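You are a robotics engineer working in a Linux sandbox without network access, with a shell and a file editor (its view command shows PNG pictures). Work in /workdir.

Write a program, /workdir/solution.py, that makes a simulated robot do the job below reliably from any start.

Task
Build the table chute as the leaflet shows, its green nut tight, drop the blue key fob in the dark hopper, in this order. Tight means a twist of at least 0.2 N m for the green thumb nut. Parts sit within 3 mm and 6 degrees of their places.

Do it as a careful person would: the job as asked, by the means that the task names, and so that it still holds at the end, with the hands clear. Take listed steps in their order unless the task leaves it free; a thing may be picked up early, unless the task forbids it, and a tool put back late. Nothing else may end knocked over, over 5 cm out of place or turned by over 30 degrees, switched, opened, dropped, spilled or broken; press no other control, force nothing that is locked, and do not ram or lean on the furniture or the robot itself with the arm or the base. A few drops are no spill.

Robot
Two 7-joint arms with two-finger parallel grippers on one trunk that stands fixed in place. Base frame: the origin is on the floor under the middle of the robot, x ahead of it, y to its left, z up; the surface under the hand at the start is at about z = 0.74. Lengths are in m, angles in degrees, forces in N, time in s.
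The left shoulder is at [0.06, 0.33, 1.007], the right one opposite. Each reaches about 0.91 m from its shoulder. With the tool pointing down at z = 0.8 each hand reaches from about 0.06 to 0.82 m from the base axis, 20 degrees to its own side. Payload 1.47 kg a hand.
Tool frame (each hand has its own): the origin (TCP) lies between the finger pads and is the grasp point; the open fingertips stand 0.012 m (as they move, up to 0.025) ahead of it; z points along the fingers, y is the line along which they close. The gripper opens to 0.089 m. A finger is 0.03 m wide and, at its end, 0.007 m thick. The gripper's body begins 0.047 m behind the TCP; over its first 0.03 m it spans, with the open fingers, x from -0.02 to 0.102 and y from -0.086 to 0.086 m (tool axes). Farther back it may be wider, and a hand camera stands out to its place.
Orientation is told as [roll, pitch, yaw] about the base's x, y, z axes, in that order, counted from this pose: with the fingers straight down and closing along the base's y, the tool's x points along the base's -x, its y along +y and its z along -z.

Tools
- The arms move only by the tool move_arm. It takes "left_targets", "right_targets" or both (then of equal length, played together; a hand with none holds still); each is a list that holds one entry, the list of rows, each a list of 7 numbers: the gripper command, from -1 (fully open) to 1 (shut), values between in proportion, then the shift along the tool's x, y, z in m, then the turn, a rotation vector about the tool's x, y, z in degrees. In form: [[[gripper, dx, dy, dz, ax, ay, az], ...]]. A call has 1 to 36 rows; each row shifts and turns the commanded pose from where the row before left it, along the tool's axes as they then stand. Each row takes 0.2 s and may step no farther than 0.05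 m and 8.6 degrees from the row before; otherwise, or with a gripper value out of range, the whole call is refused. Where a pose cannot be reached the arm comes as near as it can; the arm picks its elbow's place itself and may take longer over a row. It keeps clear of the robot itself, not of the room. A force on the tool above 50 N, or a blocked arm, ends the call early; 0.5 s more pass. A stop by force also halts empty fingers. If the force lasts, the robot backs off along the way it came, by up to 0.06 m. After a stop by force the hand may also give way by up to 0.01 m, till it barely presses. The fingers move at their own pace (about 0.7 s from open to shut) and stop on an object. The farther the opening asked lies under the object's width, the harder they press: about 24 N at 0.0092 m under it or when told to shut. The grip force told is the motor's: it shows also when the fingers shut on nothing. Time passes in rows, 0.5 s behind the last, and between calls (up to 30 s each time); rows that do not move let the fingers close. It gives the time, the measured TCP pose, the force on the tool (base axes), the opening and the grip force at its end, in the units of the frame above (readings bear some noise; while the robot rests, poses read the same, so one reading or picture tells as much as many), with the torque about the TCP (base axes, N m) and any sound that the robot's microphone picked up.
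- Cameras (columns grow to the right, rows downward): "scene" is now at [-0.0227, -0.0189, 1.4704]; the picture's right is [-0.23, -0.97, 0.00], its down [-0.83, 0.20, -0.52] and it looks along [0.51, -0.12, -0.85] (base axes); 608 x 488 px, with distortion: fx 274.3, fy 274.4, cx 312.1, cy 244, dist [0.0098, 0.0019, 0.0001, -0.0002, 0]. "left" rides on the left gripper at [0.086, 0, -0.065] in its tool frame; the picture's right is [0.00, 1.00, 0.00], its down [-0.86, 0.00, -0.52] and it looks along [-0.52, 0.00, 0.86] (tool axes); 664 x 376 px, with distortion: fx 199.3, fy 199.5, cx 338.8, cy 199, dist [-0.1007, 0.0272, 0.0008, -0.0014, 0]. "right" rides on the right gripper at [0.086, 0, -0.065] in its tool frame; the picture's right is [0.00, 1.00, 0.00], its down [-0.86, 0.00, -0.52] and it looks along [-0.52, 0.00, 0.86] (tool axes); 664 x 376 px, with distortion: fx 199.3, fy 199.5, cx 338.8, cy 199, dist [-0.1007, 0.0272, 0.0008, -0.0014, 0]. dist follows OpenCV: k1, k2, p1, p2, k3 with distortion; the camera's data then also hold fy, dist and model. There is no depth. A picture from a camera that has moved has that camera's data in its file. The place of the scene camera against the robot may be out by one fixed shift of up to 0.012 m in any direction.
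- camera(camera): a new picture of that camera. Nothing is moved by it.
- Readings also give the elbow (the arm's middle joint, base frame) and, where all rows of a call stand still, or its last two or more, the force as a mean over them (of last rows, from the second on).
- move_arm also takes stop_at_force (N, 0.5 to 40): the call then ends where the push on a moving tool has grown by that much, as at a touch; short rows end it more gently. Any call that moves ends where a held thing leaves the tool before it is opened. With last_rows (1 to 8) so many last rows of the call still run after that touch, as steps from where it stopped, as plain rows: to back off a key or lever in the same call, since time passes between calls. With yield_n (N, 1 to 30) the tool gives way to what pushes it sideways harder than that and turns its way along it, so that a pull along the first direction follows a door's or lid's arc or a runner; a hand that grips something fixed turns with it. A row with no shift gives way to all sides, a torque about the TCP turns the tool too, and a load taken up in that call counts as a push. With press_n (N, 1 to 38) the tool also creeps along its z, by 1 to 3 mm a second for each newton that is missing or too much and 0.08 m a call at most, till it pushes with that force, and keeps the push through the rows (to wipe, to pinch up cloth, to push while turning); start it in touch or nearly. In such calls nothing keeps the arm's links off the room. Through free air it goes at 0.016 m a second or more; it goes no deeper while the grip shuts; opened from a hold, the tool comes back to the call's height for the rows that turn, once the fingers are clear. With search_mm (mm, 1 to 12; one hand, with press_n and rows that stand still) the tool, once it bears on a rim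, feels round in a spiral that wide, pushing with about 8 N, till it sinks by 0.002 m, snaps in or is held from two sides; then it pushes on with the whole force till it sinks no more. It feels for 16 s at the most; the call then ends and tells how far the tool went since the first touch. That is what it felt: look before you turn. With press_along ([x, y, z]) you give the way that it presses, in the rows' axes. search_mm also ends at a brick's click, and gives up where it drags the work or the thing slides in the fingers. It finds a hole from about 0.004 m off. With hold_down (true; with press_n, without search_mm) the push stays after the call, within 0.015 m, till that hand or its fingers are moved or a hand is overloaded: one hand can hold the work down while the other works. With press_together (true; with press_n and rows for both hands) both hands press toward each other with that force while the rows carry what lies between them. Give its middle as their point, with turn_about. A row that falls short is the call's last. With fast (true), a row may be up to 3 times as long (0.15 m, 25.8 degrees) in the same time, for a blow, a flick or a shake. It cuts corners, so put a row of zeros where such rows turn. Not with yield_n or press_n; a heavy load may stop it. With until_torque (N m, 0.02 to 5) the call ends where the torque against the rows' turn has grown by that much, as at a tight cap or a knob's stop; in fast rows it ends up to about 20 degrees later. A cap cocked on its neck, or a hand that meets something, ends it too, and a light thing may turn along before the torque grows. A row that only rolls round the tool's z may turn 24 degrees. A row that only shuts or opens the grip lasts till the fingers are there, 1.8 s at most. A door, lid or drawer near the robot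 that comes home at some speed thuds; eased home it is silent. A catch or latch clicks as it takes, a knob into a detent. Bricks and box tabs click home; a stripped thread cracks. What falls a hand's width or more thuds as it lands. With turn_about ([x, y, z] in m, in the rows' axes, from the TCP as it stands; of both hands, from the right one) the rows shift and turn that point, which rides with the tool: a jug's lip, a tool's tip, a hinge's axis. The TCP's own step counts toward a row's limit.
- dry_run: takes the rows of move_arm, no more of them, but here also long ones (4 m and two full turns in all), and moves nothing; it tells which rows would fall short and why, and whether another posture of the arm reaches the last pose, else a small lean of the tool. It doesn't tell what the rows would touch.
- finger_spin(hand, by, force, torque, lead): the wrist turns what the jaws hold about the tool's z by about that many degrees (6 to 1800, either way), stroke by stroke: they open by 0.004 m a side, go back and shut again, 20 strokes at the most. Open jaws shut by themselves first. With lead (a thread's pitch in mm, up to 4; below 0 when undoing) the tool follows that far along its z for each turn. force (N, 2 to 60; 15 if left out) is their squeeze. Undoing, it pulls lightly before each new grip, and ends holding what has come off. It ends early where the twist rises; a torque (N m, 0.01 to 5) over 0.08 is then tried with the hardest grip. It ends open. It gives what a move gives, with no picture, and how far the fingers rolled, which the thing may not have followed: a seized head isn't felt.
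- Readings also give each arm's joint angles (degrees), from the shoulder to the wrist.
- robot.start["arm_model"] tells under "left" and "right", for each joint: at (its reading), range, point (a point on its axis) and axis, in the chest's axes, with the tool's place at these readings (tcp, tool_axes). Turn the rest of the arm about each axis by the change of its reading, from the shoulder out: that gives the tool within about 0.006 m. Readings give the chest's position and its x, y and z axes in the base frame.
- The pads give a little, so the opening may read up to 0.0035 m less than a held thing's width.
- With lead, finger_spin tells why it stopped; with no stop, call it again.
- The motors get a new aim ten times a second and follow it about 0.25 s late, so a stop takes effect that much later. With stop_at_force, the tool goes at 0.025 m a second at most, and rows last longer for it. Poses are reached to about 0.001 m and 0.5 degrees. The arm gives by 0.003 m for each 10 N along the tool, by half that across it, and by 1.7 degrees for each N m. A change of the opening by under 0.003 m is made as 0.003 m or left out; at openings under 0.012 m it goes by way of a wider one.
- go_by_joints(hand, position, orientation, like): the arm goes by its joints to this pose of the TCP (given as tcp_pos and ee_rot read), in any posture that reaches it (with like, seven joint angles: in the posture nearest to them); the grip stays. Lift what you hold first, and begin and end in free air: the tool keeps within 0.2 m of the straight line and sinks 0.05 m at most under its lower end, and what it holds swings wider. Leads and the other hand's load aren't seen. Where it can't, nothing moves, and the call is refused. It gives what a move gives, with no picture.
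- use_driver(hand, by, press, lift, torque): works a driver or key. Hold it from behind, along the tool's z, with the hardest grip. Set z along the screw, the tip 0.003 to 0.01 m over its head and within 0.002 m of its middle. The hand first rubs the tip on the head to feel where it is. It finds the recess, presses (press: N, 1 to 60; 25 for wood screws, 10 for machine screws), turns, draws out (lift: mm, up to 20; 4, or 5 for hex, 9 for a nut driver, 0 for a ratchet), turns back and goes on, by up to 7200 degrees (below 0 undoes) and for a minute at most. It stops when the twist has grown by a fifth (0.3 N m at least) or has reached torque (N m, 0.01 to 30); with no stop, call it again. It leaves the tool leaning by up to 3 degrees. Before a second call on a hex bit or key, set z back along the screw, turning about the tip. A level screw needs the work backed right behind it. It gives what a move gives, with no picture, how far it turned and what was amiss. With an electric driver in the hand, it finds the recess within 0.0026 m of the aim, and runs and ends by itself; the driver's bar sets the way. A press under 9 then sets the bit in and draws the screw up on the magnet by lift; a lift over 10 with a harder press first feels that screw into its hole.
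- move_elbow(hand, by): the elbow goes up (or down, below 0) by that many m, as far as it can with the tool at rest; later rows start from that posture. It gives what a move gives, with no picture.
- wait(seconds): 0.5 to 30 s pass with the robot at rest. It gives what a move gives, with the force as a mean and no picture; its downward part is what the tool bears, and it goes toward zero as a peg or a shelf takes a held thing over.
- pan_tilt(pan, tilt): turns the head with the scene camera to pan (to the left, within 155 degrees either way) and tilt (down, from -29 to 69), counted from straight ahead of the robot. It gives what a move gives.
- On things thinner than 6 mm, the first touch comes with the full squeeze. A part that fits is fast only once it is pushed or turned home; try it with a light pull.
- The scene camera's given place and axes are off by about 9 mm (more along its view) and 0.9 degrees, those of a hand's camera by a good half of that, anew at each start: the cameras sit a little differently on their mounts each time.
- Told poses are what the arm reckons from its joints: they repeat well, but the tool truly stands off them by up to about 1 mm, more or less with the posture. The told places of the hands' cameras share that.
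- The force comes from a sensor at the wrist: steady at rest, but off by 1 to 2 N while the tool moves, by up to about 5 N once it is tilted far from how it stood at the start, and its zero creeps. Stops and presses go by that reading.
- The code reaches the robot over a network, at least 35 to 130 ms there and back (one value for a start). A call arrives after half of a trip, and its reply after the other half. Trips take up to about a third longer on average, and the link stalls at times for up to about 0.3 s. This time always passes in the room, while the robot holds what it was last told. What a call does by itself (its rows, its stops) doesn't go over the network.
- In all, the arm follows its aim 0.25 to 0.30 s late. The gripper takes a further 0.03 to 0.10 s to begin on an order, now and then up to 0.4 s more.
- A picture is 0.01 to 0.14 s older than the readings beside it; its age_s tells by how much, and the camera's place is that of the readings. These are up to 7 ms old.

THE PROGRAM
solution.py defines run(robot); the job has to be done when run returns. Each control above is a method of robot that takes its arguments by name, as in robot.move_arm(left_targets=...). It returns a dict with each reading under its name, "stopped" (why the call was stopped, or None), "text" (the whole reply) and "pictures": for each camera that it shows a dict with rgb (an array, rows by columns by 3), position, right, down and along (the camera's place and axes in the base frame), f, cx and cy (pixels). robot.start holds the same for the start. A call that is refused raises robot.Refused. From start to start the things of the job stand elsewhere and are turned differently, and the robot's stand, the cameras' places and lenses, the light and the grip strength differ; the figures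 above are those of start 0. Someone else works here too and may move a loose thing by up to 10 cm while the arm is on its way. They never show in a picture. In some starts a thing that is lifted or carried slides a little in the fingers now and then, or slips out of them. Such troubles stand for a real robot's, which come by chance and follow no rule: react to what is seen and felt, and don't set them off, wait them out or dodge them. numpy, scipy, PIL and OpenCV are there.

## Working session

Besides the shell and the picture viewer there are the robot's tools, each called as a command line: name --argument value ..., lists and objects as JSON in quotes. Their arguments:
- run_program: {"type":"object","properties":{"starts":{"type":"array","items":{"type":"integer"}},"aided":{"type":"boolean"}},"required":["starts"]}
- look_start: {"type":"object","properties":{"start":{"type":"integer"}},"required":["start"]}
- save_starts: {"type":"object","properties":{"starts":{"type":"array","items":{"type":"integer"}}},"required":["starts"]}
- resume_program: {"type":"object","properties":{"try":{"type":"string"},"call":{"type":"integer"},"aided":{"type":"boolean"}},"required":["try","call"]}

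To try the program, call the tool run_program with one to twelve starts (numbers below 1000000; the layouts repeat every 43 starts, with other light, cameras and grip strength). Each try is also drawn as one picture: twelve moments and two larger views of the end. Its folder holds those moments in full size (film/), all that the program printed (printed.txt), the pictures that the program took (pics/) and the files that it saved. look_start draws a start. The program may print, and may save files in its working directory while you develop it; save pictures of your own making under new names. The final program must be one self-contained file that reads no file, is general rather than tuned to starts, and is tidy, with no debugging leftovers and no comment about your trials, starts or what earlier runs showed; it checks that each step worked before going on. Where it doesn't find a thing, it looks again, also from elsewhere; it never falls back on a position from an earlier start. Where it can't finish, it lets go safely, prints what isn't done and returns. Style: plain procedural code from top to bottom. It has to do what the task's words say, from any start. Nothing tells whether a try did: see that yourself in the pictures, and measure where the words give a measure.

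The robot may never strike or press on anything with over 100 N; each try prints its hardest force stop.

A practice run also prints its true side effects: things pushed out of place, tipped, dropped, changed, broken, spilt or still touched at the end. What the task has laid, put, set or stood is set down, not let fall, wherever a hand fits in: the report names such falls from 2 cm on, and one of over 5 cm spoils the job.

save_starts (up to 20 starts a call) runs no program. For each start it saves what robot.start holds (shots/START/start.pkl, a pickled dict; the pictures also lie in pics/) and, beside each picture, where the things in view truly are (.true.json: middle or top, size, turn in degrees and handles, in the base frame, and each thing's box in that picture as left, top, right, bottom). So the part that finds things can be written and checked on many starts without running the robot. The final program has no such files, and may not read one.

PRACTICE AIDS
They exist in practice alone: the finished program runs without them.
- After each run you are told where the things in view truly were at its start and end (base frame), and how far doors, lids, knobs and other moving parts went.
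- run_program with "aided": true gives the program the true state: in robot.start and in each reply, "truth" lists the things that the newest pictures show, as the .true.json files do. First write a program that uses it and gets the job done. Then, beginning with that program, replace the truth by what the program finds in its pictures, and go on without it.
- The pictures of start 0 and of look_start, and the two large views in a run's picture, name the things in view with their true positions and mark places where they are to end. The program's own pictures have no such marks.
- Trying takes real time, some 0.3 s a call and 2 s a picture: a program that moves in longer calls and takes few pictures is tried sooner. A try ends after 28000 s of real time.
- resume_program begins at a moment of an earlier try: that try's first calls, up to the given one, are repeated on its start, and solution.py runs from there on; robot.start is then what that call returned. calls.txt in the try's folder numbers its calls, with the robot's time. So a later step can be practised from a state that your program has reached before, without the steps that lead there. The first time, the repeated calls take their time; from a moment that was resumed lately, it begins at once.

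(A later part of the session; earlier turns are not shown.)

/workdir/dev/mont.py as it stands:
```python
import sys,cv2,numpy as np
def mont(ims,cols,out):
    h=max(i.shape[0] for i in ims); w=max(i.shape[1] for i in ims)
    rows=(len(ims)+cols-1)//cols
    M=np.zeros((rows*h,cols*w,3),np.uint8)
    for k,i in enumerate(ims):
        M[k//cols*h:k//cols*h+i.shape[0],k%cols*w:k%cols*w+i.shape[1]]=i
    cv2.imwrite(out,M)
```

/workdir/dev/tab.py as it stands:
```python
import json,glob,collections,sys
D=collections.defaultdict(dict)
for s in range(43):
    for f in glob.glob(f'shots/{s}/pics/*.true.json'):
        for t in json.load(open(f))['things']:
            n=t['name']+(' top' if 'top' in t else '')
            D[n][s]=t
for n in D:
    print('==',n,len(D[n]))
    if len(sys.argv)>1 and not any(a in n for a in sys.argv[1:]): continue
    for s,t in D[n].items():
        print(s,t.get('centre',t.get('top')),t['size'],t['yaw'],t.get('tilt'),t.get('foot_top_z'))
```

```bash
cd /workdir; python3 dev/tab.py leaflet "pillar board" "tall" "print" "guard" | grep -v "^=="| cut -c1-110
```

```text
0 [0.582, 0.274, 0.818] [0.02, 0.02, 0.145] -105.0 0 [0.746, 0.891]
1 [0.694, 0.426, 0.818] [0.02, 0.02, 0.145] -122.0 0 [0.746, 0.891]
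2 [0.551, 0.304, 0.818] [0.02, 0.02, 0.145] -97.0 0 [0.746, 0.891]
3 [0.641, 0.435, 0.818] [0.02, 0.02, 0.145] -58.0 0 [0.746, 0.891]
4 [0.548, 0.331, 0.818] [0.02, 0.02, 0.145] -90.0 0 [0.746, 0.891]
5 [0.709, 0.243, 0.818] [0.02, 0.02, 0.145] -110.0 0 [0.746, 0.891]
6 [0.703, 0.143, 0.818] [0.02, 0.02, 0.145] -90.0 0 [0.746, 0.891]
7 [0.513, 0.097, 0.818] [0.02, 0.02, 0.145] -92.0 0 [0.746, 0.891]
8 [0.602, 0.421, 0.818] [0.02, 0.02, 0.145] -101.0 0 [0.746, 0.891]
9 [0.774, 0.34, 0.818] [0.02, 0.02, 0.145] -98.0 0 [0.746, 0.891]
10 [0.511, 0.37, 0.818] [0.02, 0.02, 0.145] -95.0 0 [0.746, 0.891]
11 [0.66, 0.416, 0.818] [0.02, 0.02, 0.145] -88.0 0 [0.746, 0.891]
12 [0.77, 0.284, 0.818] [0.02, 0.02, 0.145] -92.0 0 [0.746, 0.891]
13 [0.599, 0.398, 0.818] [0.02, 0.02, 0.145] -76.0 0 [0.746, 0.891]
14 [0.712, 0.484, 0.818] [0.02, 0.02, 0.145] -103.0 0 [0.746, 0.891]
15 [0.604, 0.206, 0.818] [0.02, 0.02, 0.145] -81.0 0 [0.746, 0.891]
16 [0.536, 0.373, 0.818] [0.02, 0.02, 0.145] -85.0 0 [0.746, 0.891]
17 [0.689, 0.347, 0.818] [0.02, 0.02, 0.145] -103.0 0 [0.746, 0.891]
18 [0.635, 0.409, 0.818] [0.02, 0.02, 0.145] -100.0 0 [0.746, 0.891]
19 [0.7, 0.355, 0.818] [0.02, 0.02, 0.145] -75.0 0 [0.746, 0.891]
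20 [0.712, 0.378, 0.818] [0.02, 0.02, 0.145] -66.0 0 [0.746, 0.891]
21 [0.714, 0.453, 0.818] [0.02, 0.02, 0.145] -74.0 0 [0.746, 0.891]
22 [0.633, 0.248, 0.818] [0.02, 0.02, 0.145] -67.0 0 [0.746, 0.891]
23 [0.742, 0.373, 0.818] [0.02, 0.02, 0.145] -98.0 0 [0.746, 0.891]
24 [0.497, 0.438, 0.818] [0.02, 0.02, 0.145] -96.0 0 [0.746, 0.891]
25 [0.742, 0.411, 0.818] [0.02, 0.02, 0.145] -64.0 0 [0.746, 0.891]
26 [0.554, 0.406, 0.818] [0.02, 0.02, 0.145] -87.0 0 [0.746, 0.891]
27 [0.607, 0.32, 0.818] [0.02, 0.02, 0.145] -53.0 0 [0.746, 0.891]
28 [0.586, 0.385, 0.818] [0.02, 0.02, 0.145] -60.0 0 [0.746, 0.891]
29 [0.744, 0.224, 0.818] [0.02, 0.02, 0.145] -64.0 0 [0.746, 0.891]
30 [0.722, 0.434, 0.818] [0.02, 0.02, 0.145] -78.0 0 [0.746, 0.891]
31 [0.65, 0.41, 0.818] [0.02, 0.02, 0.145] -108.0 0 [0.746, 0.891]
32 [0.748, 0.375, 0.818] [0.02, 0.02, 0.145] -58.0 0 [0.746, 0.891]
33 [0.604, 0.39, 0.818] [0.02, 0.02, 0.145] -80.0 0 [0.746, 0.891]
34 [0.667, 0.438, 0.818] [0.02, 0.02, 0.145] -114.0 0 [0.746, 0.891]
35 [0.589, 0.469, 0.818] [0.02, 0.02, 0.145] -81.0 0 [0.746, 0.891]
36 [0.629, 0.359, 0.818] [0.02, 0.02, 0.145] -90.0 0 [0.746, 0.891]
37 [0.67, 0.36, 0.818] [0.02, 0.02, 0.145] -129.0 0 [0.746, 0.891]
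38 [0.778, 0.405, 0.818] [0.02, 0.02, 0.145] -102.0 0 [0.746, 0.891]
39 [0.561, 0.36, 0.818] [0.02, 0.02, 0.145] -59.0 0 [0.746, 0.891]
40 [0.75, 0.419, 0.818] [0.02, 0.02, 0.145] -94.0 0 [0.746, 0.891]
41 [0.694, 0.279, 0.818] [0.02, 0.02, 0.145] -101.0 0 [0.746, 0.891]
42 [0.696, 0.317, 0.818] [0.02, 0.02, 0.145] -88.0 0 [0.746, 0.891]
0 [0.289, -0.225, 0.745] [0.058, 0.024, 0.09] 165.0 81 [0.726, 0.764]
1 [0.382, 0.086, 0.749] [0.058, 0.024, 0.09] 51.0 76 [0.726, 0.772]
2 [0.408, -0.414, 0.745] [0.058, 0.024, 0.09] 87.0 81 [0.726, 0.764]
3 [0.455, -0.215, 0.749] [0.058, 0.024, 0.09] -151.0 76 [0.726, 0.772]
4 [0.321, -0.496, 0.745] [0.058, 0.024, 0.09] 97.0 81 [0.726, 0.764]
5 [0.478, -0.545, 0.745] [0.058, 0.024, 0.09] -111.0 81 [0.726, 0.764]
6 [0.338, -0.125, 0.745] [0.058, 0.024, 0.09] -20.0 81 [0.726, 0.764]
7 [0.39, -0.813, 0.745] [0.058, 0.024, 0.09] 127.0 81 [0.726, 0.764]
8 [0.572, -0.24, 0.749] [0.058, 0.024, 0.09] -172.0 76 [0.726, 0.772]
9 [0.556, -0.38, 0.748] [0.058, 0.024, 0.09] -89.0 77 [0.726, 0.77]
10 [0.347, -0.261, 0.748] [0.058, 0.024, 0.09] -11.0 77 [0.726, 0.77]
11 [0.391, -0.251, 0.748] [0.058, 0.024, 0.09] -60.0 77 [0.726, 0.77]
12 [0.703, -0.512, 0.745] [0.058, 0.024, 0.09] -128.0 81 [0.726, 0.764]
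13 [0.453, -0.437, 0.745] [0.058, 0.024, 0.09] 73.0 81 [0.726, 0.764]
14 [0.771, -0.275, 0.745] [0.058, 0.024, 0.09] -143.0 81 [0.726, 0.764]
15 [0.457, -0.571, 0.745] [0.058, 0.024, 0.09] -33.0 81 [0.726, 0.764]
16 [0.588, -0.467, 0.745] [0.058, 0.024, 0.09] 90.0 81 [0.726, 0.764]
17 [0.651, -0.19, 0.752] [0.058, 0.024, 0.09] -125.0 79 [0.73, 0.774]
18 [0.568, -0.479, 0.745] [0.058, 0.024, 0.09] -134.0 81 [0.726, 0.764]
19 [0.578, -0.372, 0.745] [0.058, 0.024, 0.09] 33.0 81 [0.726, 0.764]
20 [0.404, -0.234, 0.748] [0.058, 0.024, 0.09] 0.0 77 [0.726, 0.77]
21 [0.656, -0.446, 0.745] [0.058, 0.024, 0.09] 3.0 81 [0.726, 0.764]
22 [0.313, -0.106, 0.737] [0.058, 0.024, 0.09] -92.0 98 [0.718, 0.755]
23 [0.592, -0.005, 0.753] [0.058, 0.024, 0.09] 4.0 81 [0.734, 0.772]
24 [0.475, -0.401, 0.752] [0.058, 0.024, 0.09] 107.0 90 [0.74, 0.764]
25 [0.49, -0.288, 0.748] [0.058, 0.024, 0.09] -172.0 77 [0.726, 0.77]
26 [0.343, 0.168, 0.745] [0.058, 0.024, 0.09] -161.0 81 [0.726, 0.764]
27 [0.419, -0.174, 0.748] [0.058, 0.024, 0.09] -3.0 78 [0.725, 0.771]
28 [0.304, -0.094, 0.745] [0.058, 0.024, 0.09] 157.0 81 [0.726, 0.764]
29 [0.541, -0.522, 0.745] [0.058, 0.024, 0.09] 148.0 81 [0.726, 0.764]
30 [0.452, -0.423, 0.745] [0.058, 0.024, 0.09] 13.0 81 [0.726, 0.764]
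31 [0.475, -0.22, 0.745] [0.058, 0.024, 0.09] -95.0 81 [0.726, 0.764]
32 [0.498, 0.047, 0.745] [0.058, 0.024, 0.09] 152.0 81 [0.726, 0.764]
33 [0.434, -0.52, 0.745] [0.058, 0.024, 0.09] -42.0 81 [0.726, 0.764]
34 [0.459, -0.381, 0.745] [0.058, 0.024, 0.09] -26.0 81 [0.726, 0.764]
35 [0.444, -0.342, 0.756] [0.058, 0.024, 0.09] 106.0 89 [0.737, 0.776]
36 [0.441, -0.048, 0.745] [0.058, 0.024, 0.09] 81.0 81 [0.726, 0.764]
37 [0.384, 0.002, 0.745] [0.058, 0.024, 0.09] 99.0 81 [0.726, 0.764]
38 [0.635, 0.034, 0.753] [0.058, 0.024, 0.09] 145.0 81 [0.734, 0.772]
39 [0.415, -0.439, 0.745] [0.058, 0.024, 0.09] 4.0 81 [0.726, 0.764]
40 [0.509, -0.338, 0.745] [0.058, 0.024, 0.09] 157.0 81 [0.726, 0.764]
41 [0.406, -0.451, 0.745] [0.058, 0.024, 0.09] -166.0 81 [0.726, 0.764]
42 [0.389, -0.146, 0.745] [0.058, 0.024, 0.09] -110.0 81 [0.726, 0.764]
0 [0.285, -0.402, 0.751] [0.22, 0.072, 0.022] -92.0 0 [0.74, 0.762]
1 [0.317, -0.157, 0.751] [0.22, 0.072, 0.022] -92.0 0 [0.74, 0.762]
2 [0.323, -0.298, 0.751] [0.22, 0.072, 0.022] -95.0 0 [0.74, 0.762]
3 [0.341, -0.129, 0.751] [0.22, 0.072, 0.022] -95.0 0 [0.74, 0.762]
4 [0.306, -0.245, 0.751] [0.22, 0.072, 0.022] -92.0 0 [0.74, 0.762]
5 [0.378, -0.287, 0.751] [0.22, 0.072, 0.022] -82.0 0 [0.74, 0.762]
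6 [0.32, -0.401, 0.751] [0.22, 0.072, 0.022] -85.0 0 [0.74, 0.762]
7 [0.316, -0.597, 0.751] [0.22, 0.072, 0.022] -77.0 0 [0.74, 0.762]
8 [0.328, -0.298, 0.751] [0.22, 0.072, 0.022] -84.0 0 [0.74, 0.762]
10 [0.294, -0.239, 0.751] [0.22, 0.072, 0.022] -94.0 0 [0.74, 0.762]
11 [0.339, -0.227, 0.751] [0.22, 0.072, 0.022] -104.0 0 [0.74, 0.762]
12 [0.493, -0.281, 0.751] [0.22, 0.072, 0.022] -88.0 0 [0.74, 0.762]
14 [0.478, -0.181, 0.751] [0.22, 0.072, 0.022] -97.0 0 [0.74, 0.762]
15 [0.385, -0.377, 0.751] [0.22, 0.072, 0.022] -90.0 0 [0.74, 0.762]
16 [0.303, -0.263, 0.751] [0.22, 0.072, 0.022] -87.0 0 [0.74, 0.762]
17 [0.421, -0.359, 0.751] [0.22, 0.072, 0.022] -92.0 0 [0.74, 0.762]
18 [0.34, -0.29, 0.751] [0.22, 0.072, 0.022] -95.0 0 [0.74, 0.762]
19 [0.478, -0.365, 0.751] [0.22, 0.072, 0.022] -86.0 0 [0.74, 0.762]
20 [0.456, -0.332, 0.751] [0.22, 0.072, 0.022] -88.0 0 [0.74, 0.762]
22 [0.389, -0.35, 0.751] [0.22, 0.072, 0.022] -104.0 0 [0.74, 0.762]
25 [0.45, -0.213, 0.751] [0.22, 0.072, 0.022] -100.0 0 [0.74, 0.762]
26 [0.326, -0.12, 0.751] [0.22, 0.072, 0.022] -94.0 0 [0.74, 0.762]
27 [0.374, -0.26, 0.751] [0.22, 0.072, 0.022] -91.0 0 [0.74, 0.762]
29 [0.488, -0.297, 0.751] [0.22, 0.072, 0.022] -93.0 0 [0.74, 0.762]
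31 [0.387, -0.19, 0.751] [0.22, 0.072, 0.022] -90.0 0 [0.74, 0.762]
35 [0.395, -0.323, 0.751] [0.22, 0.072, 0.022] -85.0 0 [0.74, 0.762]
37 [0.372, -0.208, 0.751] [0.22, 0.072, 0.022] -94.0 0 [0.74, 0.762]
38 [0.44, -0.232, 0.751] [0.22, 0.072, 0.022] -86.0 0 [0.74, 0.762]
40 [0.431, -0.295, 0.751] [0.22, 0.072, 0.022] -89.0 0 [0.74, 0.762]
41 [0.334, -0.215, 0.751] [0.22, 0.072, 0.022] -98.0 0 [0.74, 0.762]
4 [0.548, 0.271, 0.751] [0.18, 0.06, 0.022] -90.0 0 [0.74, 0.762]
7 [0.511, 0.037, 0.751] [0.18, 0.06, 0.022] -92.0 0 [0.74, 0.762]
24 [0.491, 0.379, 0.751] [0.18, 0.06, 0.022] -96.0 0 [0.74, 0.762]
26 [0.557, 0.346, 0.751] [0.18, 0.06, 0.022] -87.0 0 [0.74, 0.762]
4 [0.735, -0.124, 0.873] [0.42, 0.193, 0.265] -100.0 0 [0.74, 1.005]
```

```bash
cd /workdir; cat > dev/xlib.py <<'E'
import numpy as np, cv2, pickle, time, json
from scipy.spatial.transform import Rotation as Rot
R0 = np.diag([-1.0, 1.0, -1.0])
S = {}
def rpy(r, p, y):
    return Rot.from_euler('xyz', [r, p, y], degrees=True).as_matrix() @ R0
def to_rpy(R):
    return Rot.from_matrix(R @ R0).as_euler('xyz', degrees=True)
def note(r):
    S['r'] = r
    return r
def pose(h):
    r = S['r']
    return np.array(r[h + '_tcp_pos'], float), rpy(*r[h + '_ee_rot'])
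def rows_to(p0, Ra, p1, Rb, g, step=0.045, ang=8.0):
    rv = Rot.from_matrix(Ra.T @ Rb).as_rotvec()
    n = int(max(1, np.ceil(np.linalg.norm(p1 - p0) / step), np.ceil(np.degrees(np.linalg.norm(rv)) / ang)))
    out = []
    for i in range(n):
        Ri = Ra @ Rot.from_rotvec(rv * i / n).as_matrix()
        out.append([float(g)] + [float(v) for v in Ri.T @ (p1 - p0) / n] + [float(v) for v in np.degrees(rv) / n])
    return out
def go(robot, h, p, R=None, g=None, step=0.045, **kw):
    p0, Ra = pose(h)
    if g is not None: S[h] = g
    rows = rows_to(p0, Ra, np.array(p, float), Ra if R is None else R, S.get(h, -1), step)
    for i in range(0, len(rows), 36):
        r = note(robot.move_arm(**{h + '_targets': [rows[i:i + 36]]}, **kw))
    q, Rq = pose(h)
    print('go', h, np.round(p, 4), 'err', np.round((q - p) * 1000, 1), 'rot', r[h + '_ee_rot'], 'F', r[h + '_force'], 'w', r[h+'_grip_width'], 'stop', r['stopped'], 'J', r[h + '_joint angles'])
    return r
CAMP = np.array([0.086, 0, -0.065])
CAMR = np.array([[0, 1, 0], [-0.8553, 0, -0.5181], [-0.5181, 0, 0.8553]]).T
def cam_at(target, dist, azim, elev):
    a, e = np.radians(azim), np.radians(elev)
    along = np.array([np.cos(a) * np.cos(e), np.sin(a) * np.cos(e), -np.sin(e)])
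    right = np.array([-np.sin(a), np.cos(a), 0])
    Rc = np.stack([right, np.cross(along, right), along], 1)
    R = Rot.from_matrix(Rc @ CAMR.T).as_matrix()
    return np.array(target) - dist * along - R @ CAMP, R
def snap(robot, c, name=None):
    r = robot.camera(camera=c)
    S.setdefault('log', []).append((name, c, {k: v for k, v in r.items()}))
    return r
def dump():
    pickle.dump(S.get('log', []), open('log.pkl', 'wb'))
E
cat > dev/x1.py <<'E'
def run(robot):
    note(robot.start)
    print([m for m in dir(robot) if not m.startswith('_')])
    p, R = pose('left')
    r = go(robot, 'left', [0.3, 0.45, 1.15])
    print(r.keys(), list(r['pictures'].keys()))
    print(r['text'])
    c = np.array([0.70, -0.118, 0.875]); yaw = -10
    u = np.array([np.sin(np.radians(10)), np.cos(np.radians(10)), 0])
    n = np.array([np.cos(np.radians(10)), -np.sin(np.radians(10)), 0])
    up = n * np.sin(np.radians(28)) + np.array([0, 0, 1]) * np.cos(np.radians(28))
    p, R = cam_at(c, 0.30, -10, 30)
    go(robot, 'right', p, R); r = snap(robot, 'right')
    print(r.keys()); print(r['text'])
    for b in (0.08, 0, -0.06):
        for a in (0.13, 0, -0.13):
            p, R = cam_at(c + a * u + b * up, 0.19, -10, 33)
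            go(robot, 'right', p, R); snap(robot, 'right')
    go(robot, 'right', [0.3, -0.45, 1.15], rpy(0, 0, 0))
    snap(robot, 'scene')
    dump()
E
cat dev/xlib.py dev/x1.py > solution.py
```

```text
(no output)
```

run_program --starts '[4]' --aided true

```text
start 4: the program ran to its end; ended at 25 s after 23 calls; force stops 0; side effects: none; picture: runs/004_start4/film.png
truly, at the start (base frame, m): short pillar middle [0.453, -0.036, 0.781], turned 99.0 degrees; low slide section middle [0.426, 0.194, 0.774], turned -113.0 degrees; medium pillar middle [0.548, 0.271, 0.797], turned -90.0 degrees; medium slide section middle [0.428, 0.327, 0.777], turned -101.0 degrees; tall pillar middle [0.548, 0.331, 0.818], turned -90.0 degrees; high-walled slide section middle [0.303, 0.25, 0.781], turned 71.0 degrees; dark hopper middle [0.486, -0.366, 0.762], turned -120.0 degrees; green sign middle [0.304, -0.313, 0.763], turned -92.0 degrees; orange dish guard middle [0.321, -0.496, 0.745], turned 97.0 degrees; green thumb nut middle [0.533, -0.543, 0.747], turned -120.0 degrees; blue key fob middle [0.308, -0.17, 0.755], turned -92.0 degrees; dark hopper top [0.462, -0.352, 0.754], turned -120.0 degrees; pillar board middle [0.548, 0.271, 0.751], turned -90.0 degrees; chute leaflet middle [0.735, -0.124, 0.873], turned -100.0 degrees; clear dish middle [0.44, -0.166, 0.772], turned -90.0 degrees; print board middle [0.306, -0.245, 0.751], turned -92.0 degrees
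truly, at the end (base frame, m): short pillar middle [0.453, -0.036, 0.781], turned 99.0 degrees; low slide section middle [0.426, 0.194, 0.774], turned -113.0 degrees; medium pillar middle [0.548, 0.271, 0.797], turned -90.0 degrees; medium slide section middle [0.428, 0.327, 0.777], turned -101.0 degrees; tall pillar middle [0.548, 0.331, 0.818], turned -90.0 degrees; high-walled slide section middle [0.303, 0.25, 0.781], turned 71.0 degrees; dark hopper middle [0.486, -0.366, 0.762], turned -120.0 degrees; green sign middle [0.304, -0.313, 0.763], turned -92.0 degrees; orange dish guard middle [0.321, -0.496, 0.745], turned 97.0 degrees; green thumb nut middle [0.533, -0.543, 0.747], turned -120.0 degrees; blue key fob middle [0.308, -0.17, 0.755], turned -92.0 degrees; dark hopper top [0.462, -0.352, 0.754], turned -120.0 degrees
h: 0.0889
left_grip_force: 0.1
left_joint angles: [31.7, -48.2, -29.6, 117.4, -22.5, 105.6, -175.3]
left_elbow: [-0.0869, 0.451, 1.2358]
right_tcp_pos: [0.3255, -0.2177, 1.1733]
right_ee_rot: [0.0, 0.0, 0.0]
right_force: [-0.2, 0.1, 0.1]
right_moment: [0.01, -0.02, 0.0]
right_grip_width: 0.0889
right_grip_force: 0.1
right_joint angles: [65.2, -37.4, -24.3, 111.2, -14.8, 103.2, -138.0]
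right_elbow: [0.0211, -0.4659, 1.269]
left joints allow a turn about the tool's z of: [60.0, -360.0]
chest position: [-0.0, 0.0, 1.007]
chest axes: [[1.0, 0.0, 0.0], [0.0, 1.0, 0.0], [0.0, 0.0, 1.0]]
head pan, tilt: [-7.6, 59.0]
go right [ 0.5492 -0.0914  1.0095] err [-0.1 -1.  -1. ] rot [-0.3, -28.5, -9.8] F [0.0, -0.2, -0.1] w 0.0889 stop None J [62.1, -1.4, -30.3, 119.4, -28.8, 43.5, -120.6]
dict_keys(['stopped', 'text', 'taken', 'truth', 'pictures'])
taken
go right [0.7067 0.0128 1.028 ] err [-0.5  0.8  2.2] rot [0.3, -26.0, -10.2] F [-0.2, 0.3, 0.7] w 0.0889 stop None J [46.9, 41.7, -25.3, 58.5, 0.2, 62.1, -139.5]
go right [ 0.6842 -0.1152  1.028 ] err [-0.3 -0.2 -0.4] rot [-0.1, -25.8, -9.8] F [0.0, 0.1, -0.5] w 0.0889 stop None J [47.1, 22.1, -29.7, 89.8, -3.1, 48.5, -147.2]
go right [ 0.6616 -0.2432  1.028 ] err [ 0.1  1.  -0.2] rot [-0.1, -25.8, -9.9] F [0.4, 0.8, 0.5] w 0.0889 stop None J [40.3, 9.5, -31.5, 106.0, -5.6, 41.7, -156.6]
go right [0.6698 0.0193 0.9574] err [ 1.5 -0.8  1.6] rot [-0.2, -25.8, -10.1] F [0.1, 0.3, 0.3] w 0.0889 stop None J [52.7, 36.2, -25.6, 79.1, -3.9, 48.7, -133.7]
go right [ 0.6472 -0.1087  0.9574] err [ 0.   0.6 -2.1] rot [0.3, -25.7, -10.2] F [0.0, 0.1, 0.0] w 0.0889 stop None J [51.3, 19.4, -30.3, 105.4, -7.3, 36.3, -140.5]
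go right [ 0.6246 -0.2367  0.9574] err [ 0.3 -0.4  0.6] rot [0.1, -26.0, -9.9] F [0.1, -0.4, -0.4] w 0.0889 stop None J [43.6, 6.8, -33.1, 120.9, -11.2, 29.5, -150.0]
go right [0.642  0.0242 0.9044] err [ 1.  -3.5  0.3] rot [0.1, -25.5, -8.5] F [-2.5, -9.8, 1.7] w 0.0889 stop None J [55.5, 34.5, -25.5, 90.9, -5.6, 38.9, -131.4]
go right [ 0.6194 -0.1038  0.9044] err [-4.6  4.6 -0.5] rot [0.2, -26.1, -11.8] F [0.5, -0.1, -0.3] w 0.0889 stop None J [56.3, 19.5, -32.4, 114.6, -12.0, 28.5, -131.4]
go right [ 0.5969 -0.2318  0.9044] err [ 0.3 -0.7  1. ] rot [-0.1, -25.9, -9.7] F [0.2, 0.0, -0.1] w 0.0889 stop None J [46.1, 7.5, -34.8, 129.7, -15.1, 20.7, -144.7]
go right [ 0.3  -0.45  1.15] err [0.  1.7 1.6] rot [0.1, -0.2, 0.0] F [-0.3, 0.2, -0.3] w 0.0889 stop None J [49.9, -57.2, -33.7, 116.0, -30.3, 112.8, -162.9]
```

```bash
cd /workdir; ls -R runs/004_start4 | head -100; cat runs/004_start4/calls.txt | cut -c1-150 | head -30; head -30 runs/004_start4/printed.txt
```

```text
runs/004_start4:
calls.txt
film
film.png
log.pkl
pics
printed.txt
solution.py

runs/004_start4/film:
00_0s.png
01_6s.png
02_6s.png
03_13s.png
04_13s.png
05_19s.png
06_19s.png
07_25s.png
08_25s.png
09_25s.png
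10_25s.png
11_25s.png

runs/004_start4/pics:
000_left.json
000_left.png
000_right.json
000_right.png
000_scene.json
000_scene.png
004_right.json
004_right.png
006_right.json
006_right.png
008_right.json
008_right.png
010_right.json
010_right.png
013_right.json
013_right.png
015_right.json
015_right.png
017_right.json
017_right.png
020_right.json
020_right.png
022_right.json
022_right.png
024_right.json
024_right.png
027_scene.json
027_scene.png
1 3.5 s move_arm
2 5.6 s move_arm
3 5.7 s camera
4 7.5 s move_arm
5 7.6 s camera
6 8.9 s move_arm
7 9.0 s camera
8 10.3 s move_arm
9 10.4 s camera
10 12.7 s move_arm
11 12.9 s camera
12 15.0 s move_arm
13 15.2 s camera
14 16.6 s move_arm
15 16.7 s camera
16 18.6 s move_arm
17 18.8 s camera
18 20.2 s move_arm
19 20.4 s camera
20 21.8 s move_arm
21 21.9 s camera
22 24.8 s move_arm
23 24.9 s camera
['Refused', 'start']
go left [0.3  0.45 1.15] err [ 1.2 -0.9  0.6] rot [0.0, 0.0, 0.1] F [0.1, -0.2, 0.1] w 0.0889 stop None J [31.7, -48.2, -29.6, 117.4, -22.5, 105.6, -175.3]
dict_keys(['stopped', 'text', 'time', 'left_tcp_pos', 'left_ee_rot', 'left_force', 'left_moment', 'left_grip_width', 'left_grip_force', 'left_joint angles', 'left_elbow', 'right_tcp_pos', 'right_ee_rot', 'right_force', 'right_moment', 'right_grip_width', 'right_grip_force', 'right_joint angles', 'right_elbow', "left joints allow a turn about the tool's z of", 'chest position', 'chest axes', 'head pan, tilt', 'truth', 'pictures']) []
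time: 3.5
left_tcp_pos: [0.3012, 0.4491, 1.1506]
left_ee_rot: [0.0, 0.0, 0.1]
left_force: [0.1, -0.2, 0.1]
left_moment: [0.04, 0.02, 0.0]
left_grip_width: 0.0889
left_grip_force: 0.1
left_joint angles: [31.7, -48.2, -29.6, 117.4, -22.5, 105.6, -175.3]
left_elbow: [-0.0869, 0.451, 1.2358]
right_tcp_pos: [0.3255, -0.2177, 1.1733]
right_ee_rot: [0.0, 0.0, 0.0]
right_force: [-0.2, 0.1, 0.1]
right_moment: [0.01, -0.02, 0.0]
right_grip_width: 0.0889
right_grip_force: 0.1
right_joint angles: [65.2, -37.4, -24.3, 111.2, -14.8, 103.2, -138.0]
right_elbow: [0.0211, -0.4659, 1.269]
left joints allow a turn about the tool's z of: [60.0, -360.0]
chest position: [-0.0, 0.0, 1.007]
chest axes: [[1.0, 0.0, 0.0], [0.0, 1.0, 0.0], [0.0, 0.0, 1.0]]
head pan, tilt: [-7.6, 59.0]
go right [ 0.5492 -0.0914  1.0095] err [-0.1 -1.  -1. ] rot [-0.3, -28.5, -9.8] F [0.0, -0.2, -0.1] w 0.0889 stop None J [62.1, -1.4, -30.3, 119.4, -28.8, 43.5, -120.6]
dict_keys(['stopped', 'text', 'taken', 'truth', 'pictures'])
taken
go right [0.7067 0.0128 1.028 ] err [-0.5  0.8  2.2] rot [0.3, -26.0, -10.2] F [-0.2, 0.3, 0.7] w 0.0889 stop None J [46.9, 41.7, -25.3, 58.5, 0.2, 62.1, -139.5]
go right [ 0.6842 -0.1152  1.028 ] err [-0.3 -0.2 -0.4] rot [-0.1, -25.8, -9.8] F [0.0, 0.1, -0.5] w 0.0889 stop None J [47.1, 22.1, -29.7, 89.8, -3.1, 48.5, -147.2]
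go right [ 0.6616 -0.2432  1.028 ] err [ 0.1  1.  -0.2] rot [-0.1, -25.8, -9.9] F [0.4, 0.8, 0.5] w 0.0889 stop None J [40.3, 9.5, -31.5, 106.0, -5.6, 41.7, -156.6]
```

```bash
cd /workdir; cat > dev/m2.py <<'E'
import sys;sys.path.insert(0,'dev')
from mont import *
d=sys.argv[1]; out=sys.argv[2]; cols=int(sys.argv[3]); sc=float(sys.argv[4]); ims=[]
for n in sys.argv[5:]:
    i=cv2.imread(f'{d}/pics/{n}.png')
    if 'scene' not in n: i=i[::-1,::-1].copy()
    i=cv2.resize(i,None,fx=sc,fy=sc,interpolation=cv2.INTER_CUBIC)
    cv2.putText(i,n,(5,20),0,0.6,(0,255,255),2); ims.append(i)
mont(ims,cols,f'view/{out}.png')
E
python3 dev/m2.py runs/004_start4 a 1 2.4 004_right;  python3 dev/m2.py runs/004_start4 b 1 2 006_right 008_right
```

```text
(no output)
```

View /workdir/view/a.png

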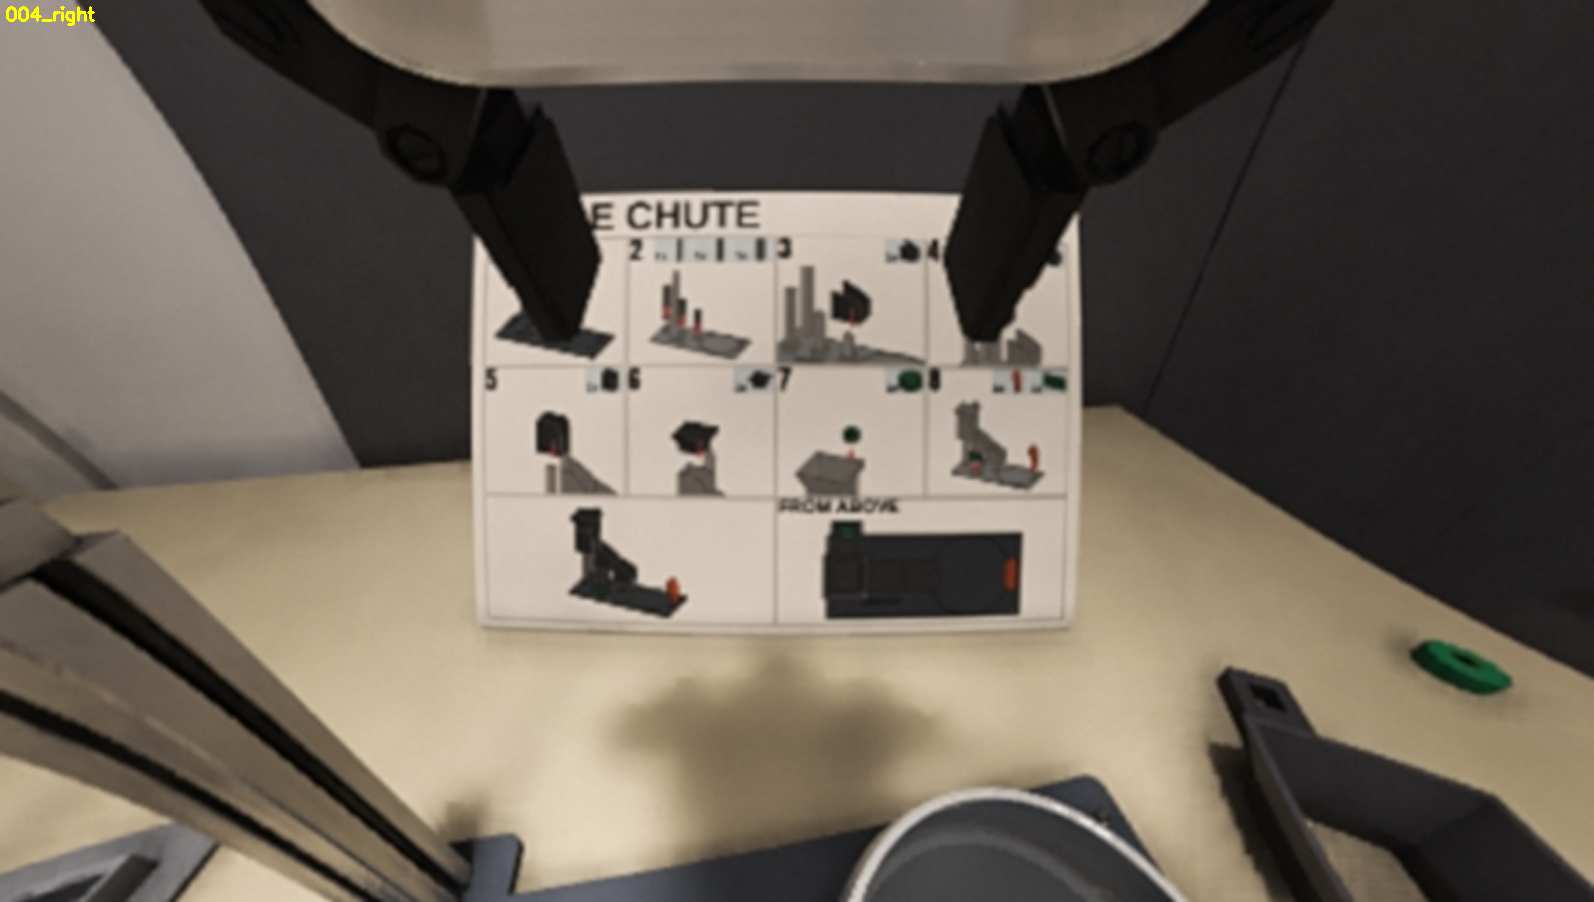

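View /workdir/view/b.png

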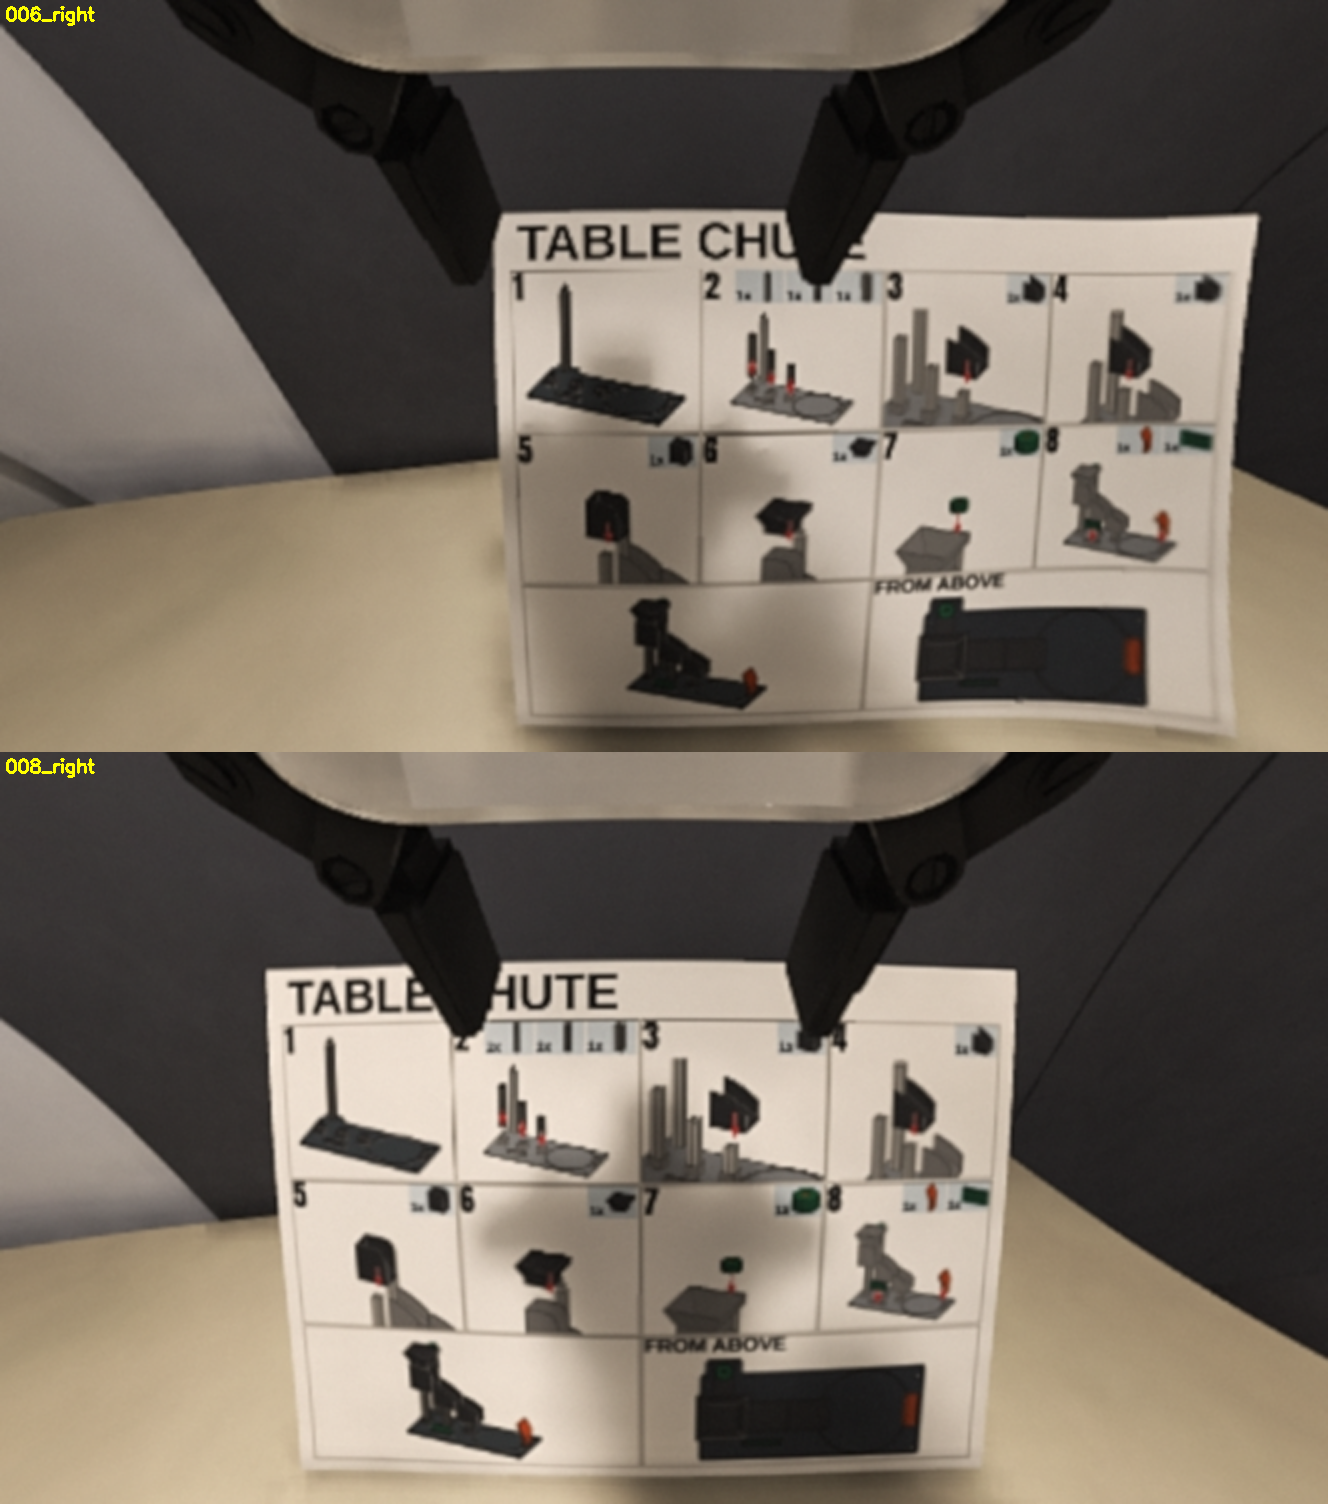

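```bash
cd /workdir; python3 dev/m2.py runs/004_start4 a 1 2.2 020_right 024_right;  python3 dev/m2.py runs/004_start4 b 1 2.2 013_right 017_right
```

```text
(no output)
```

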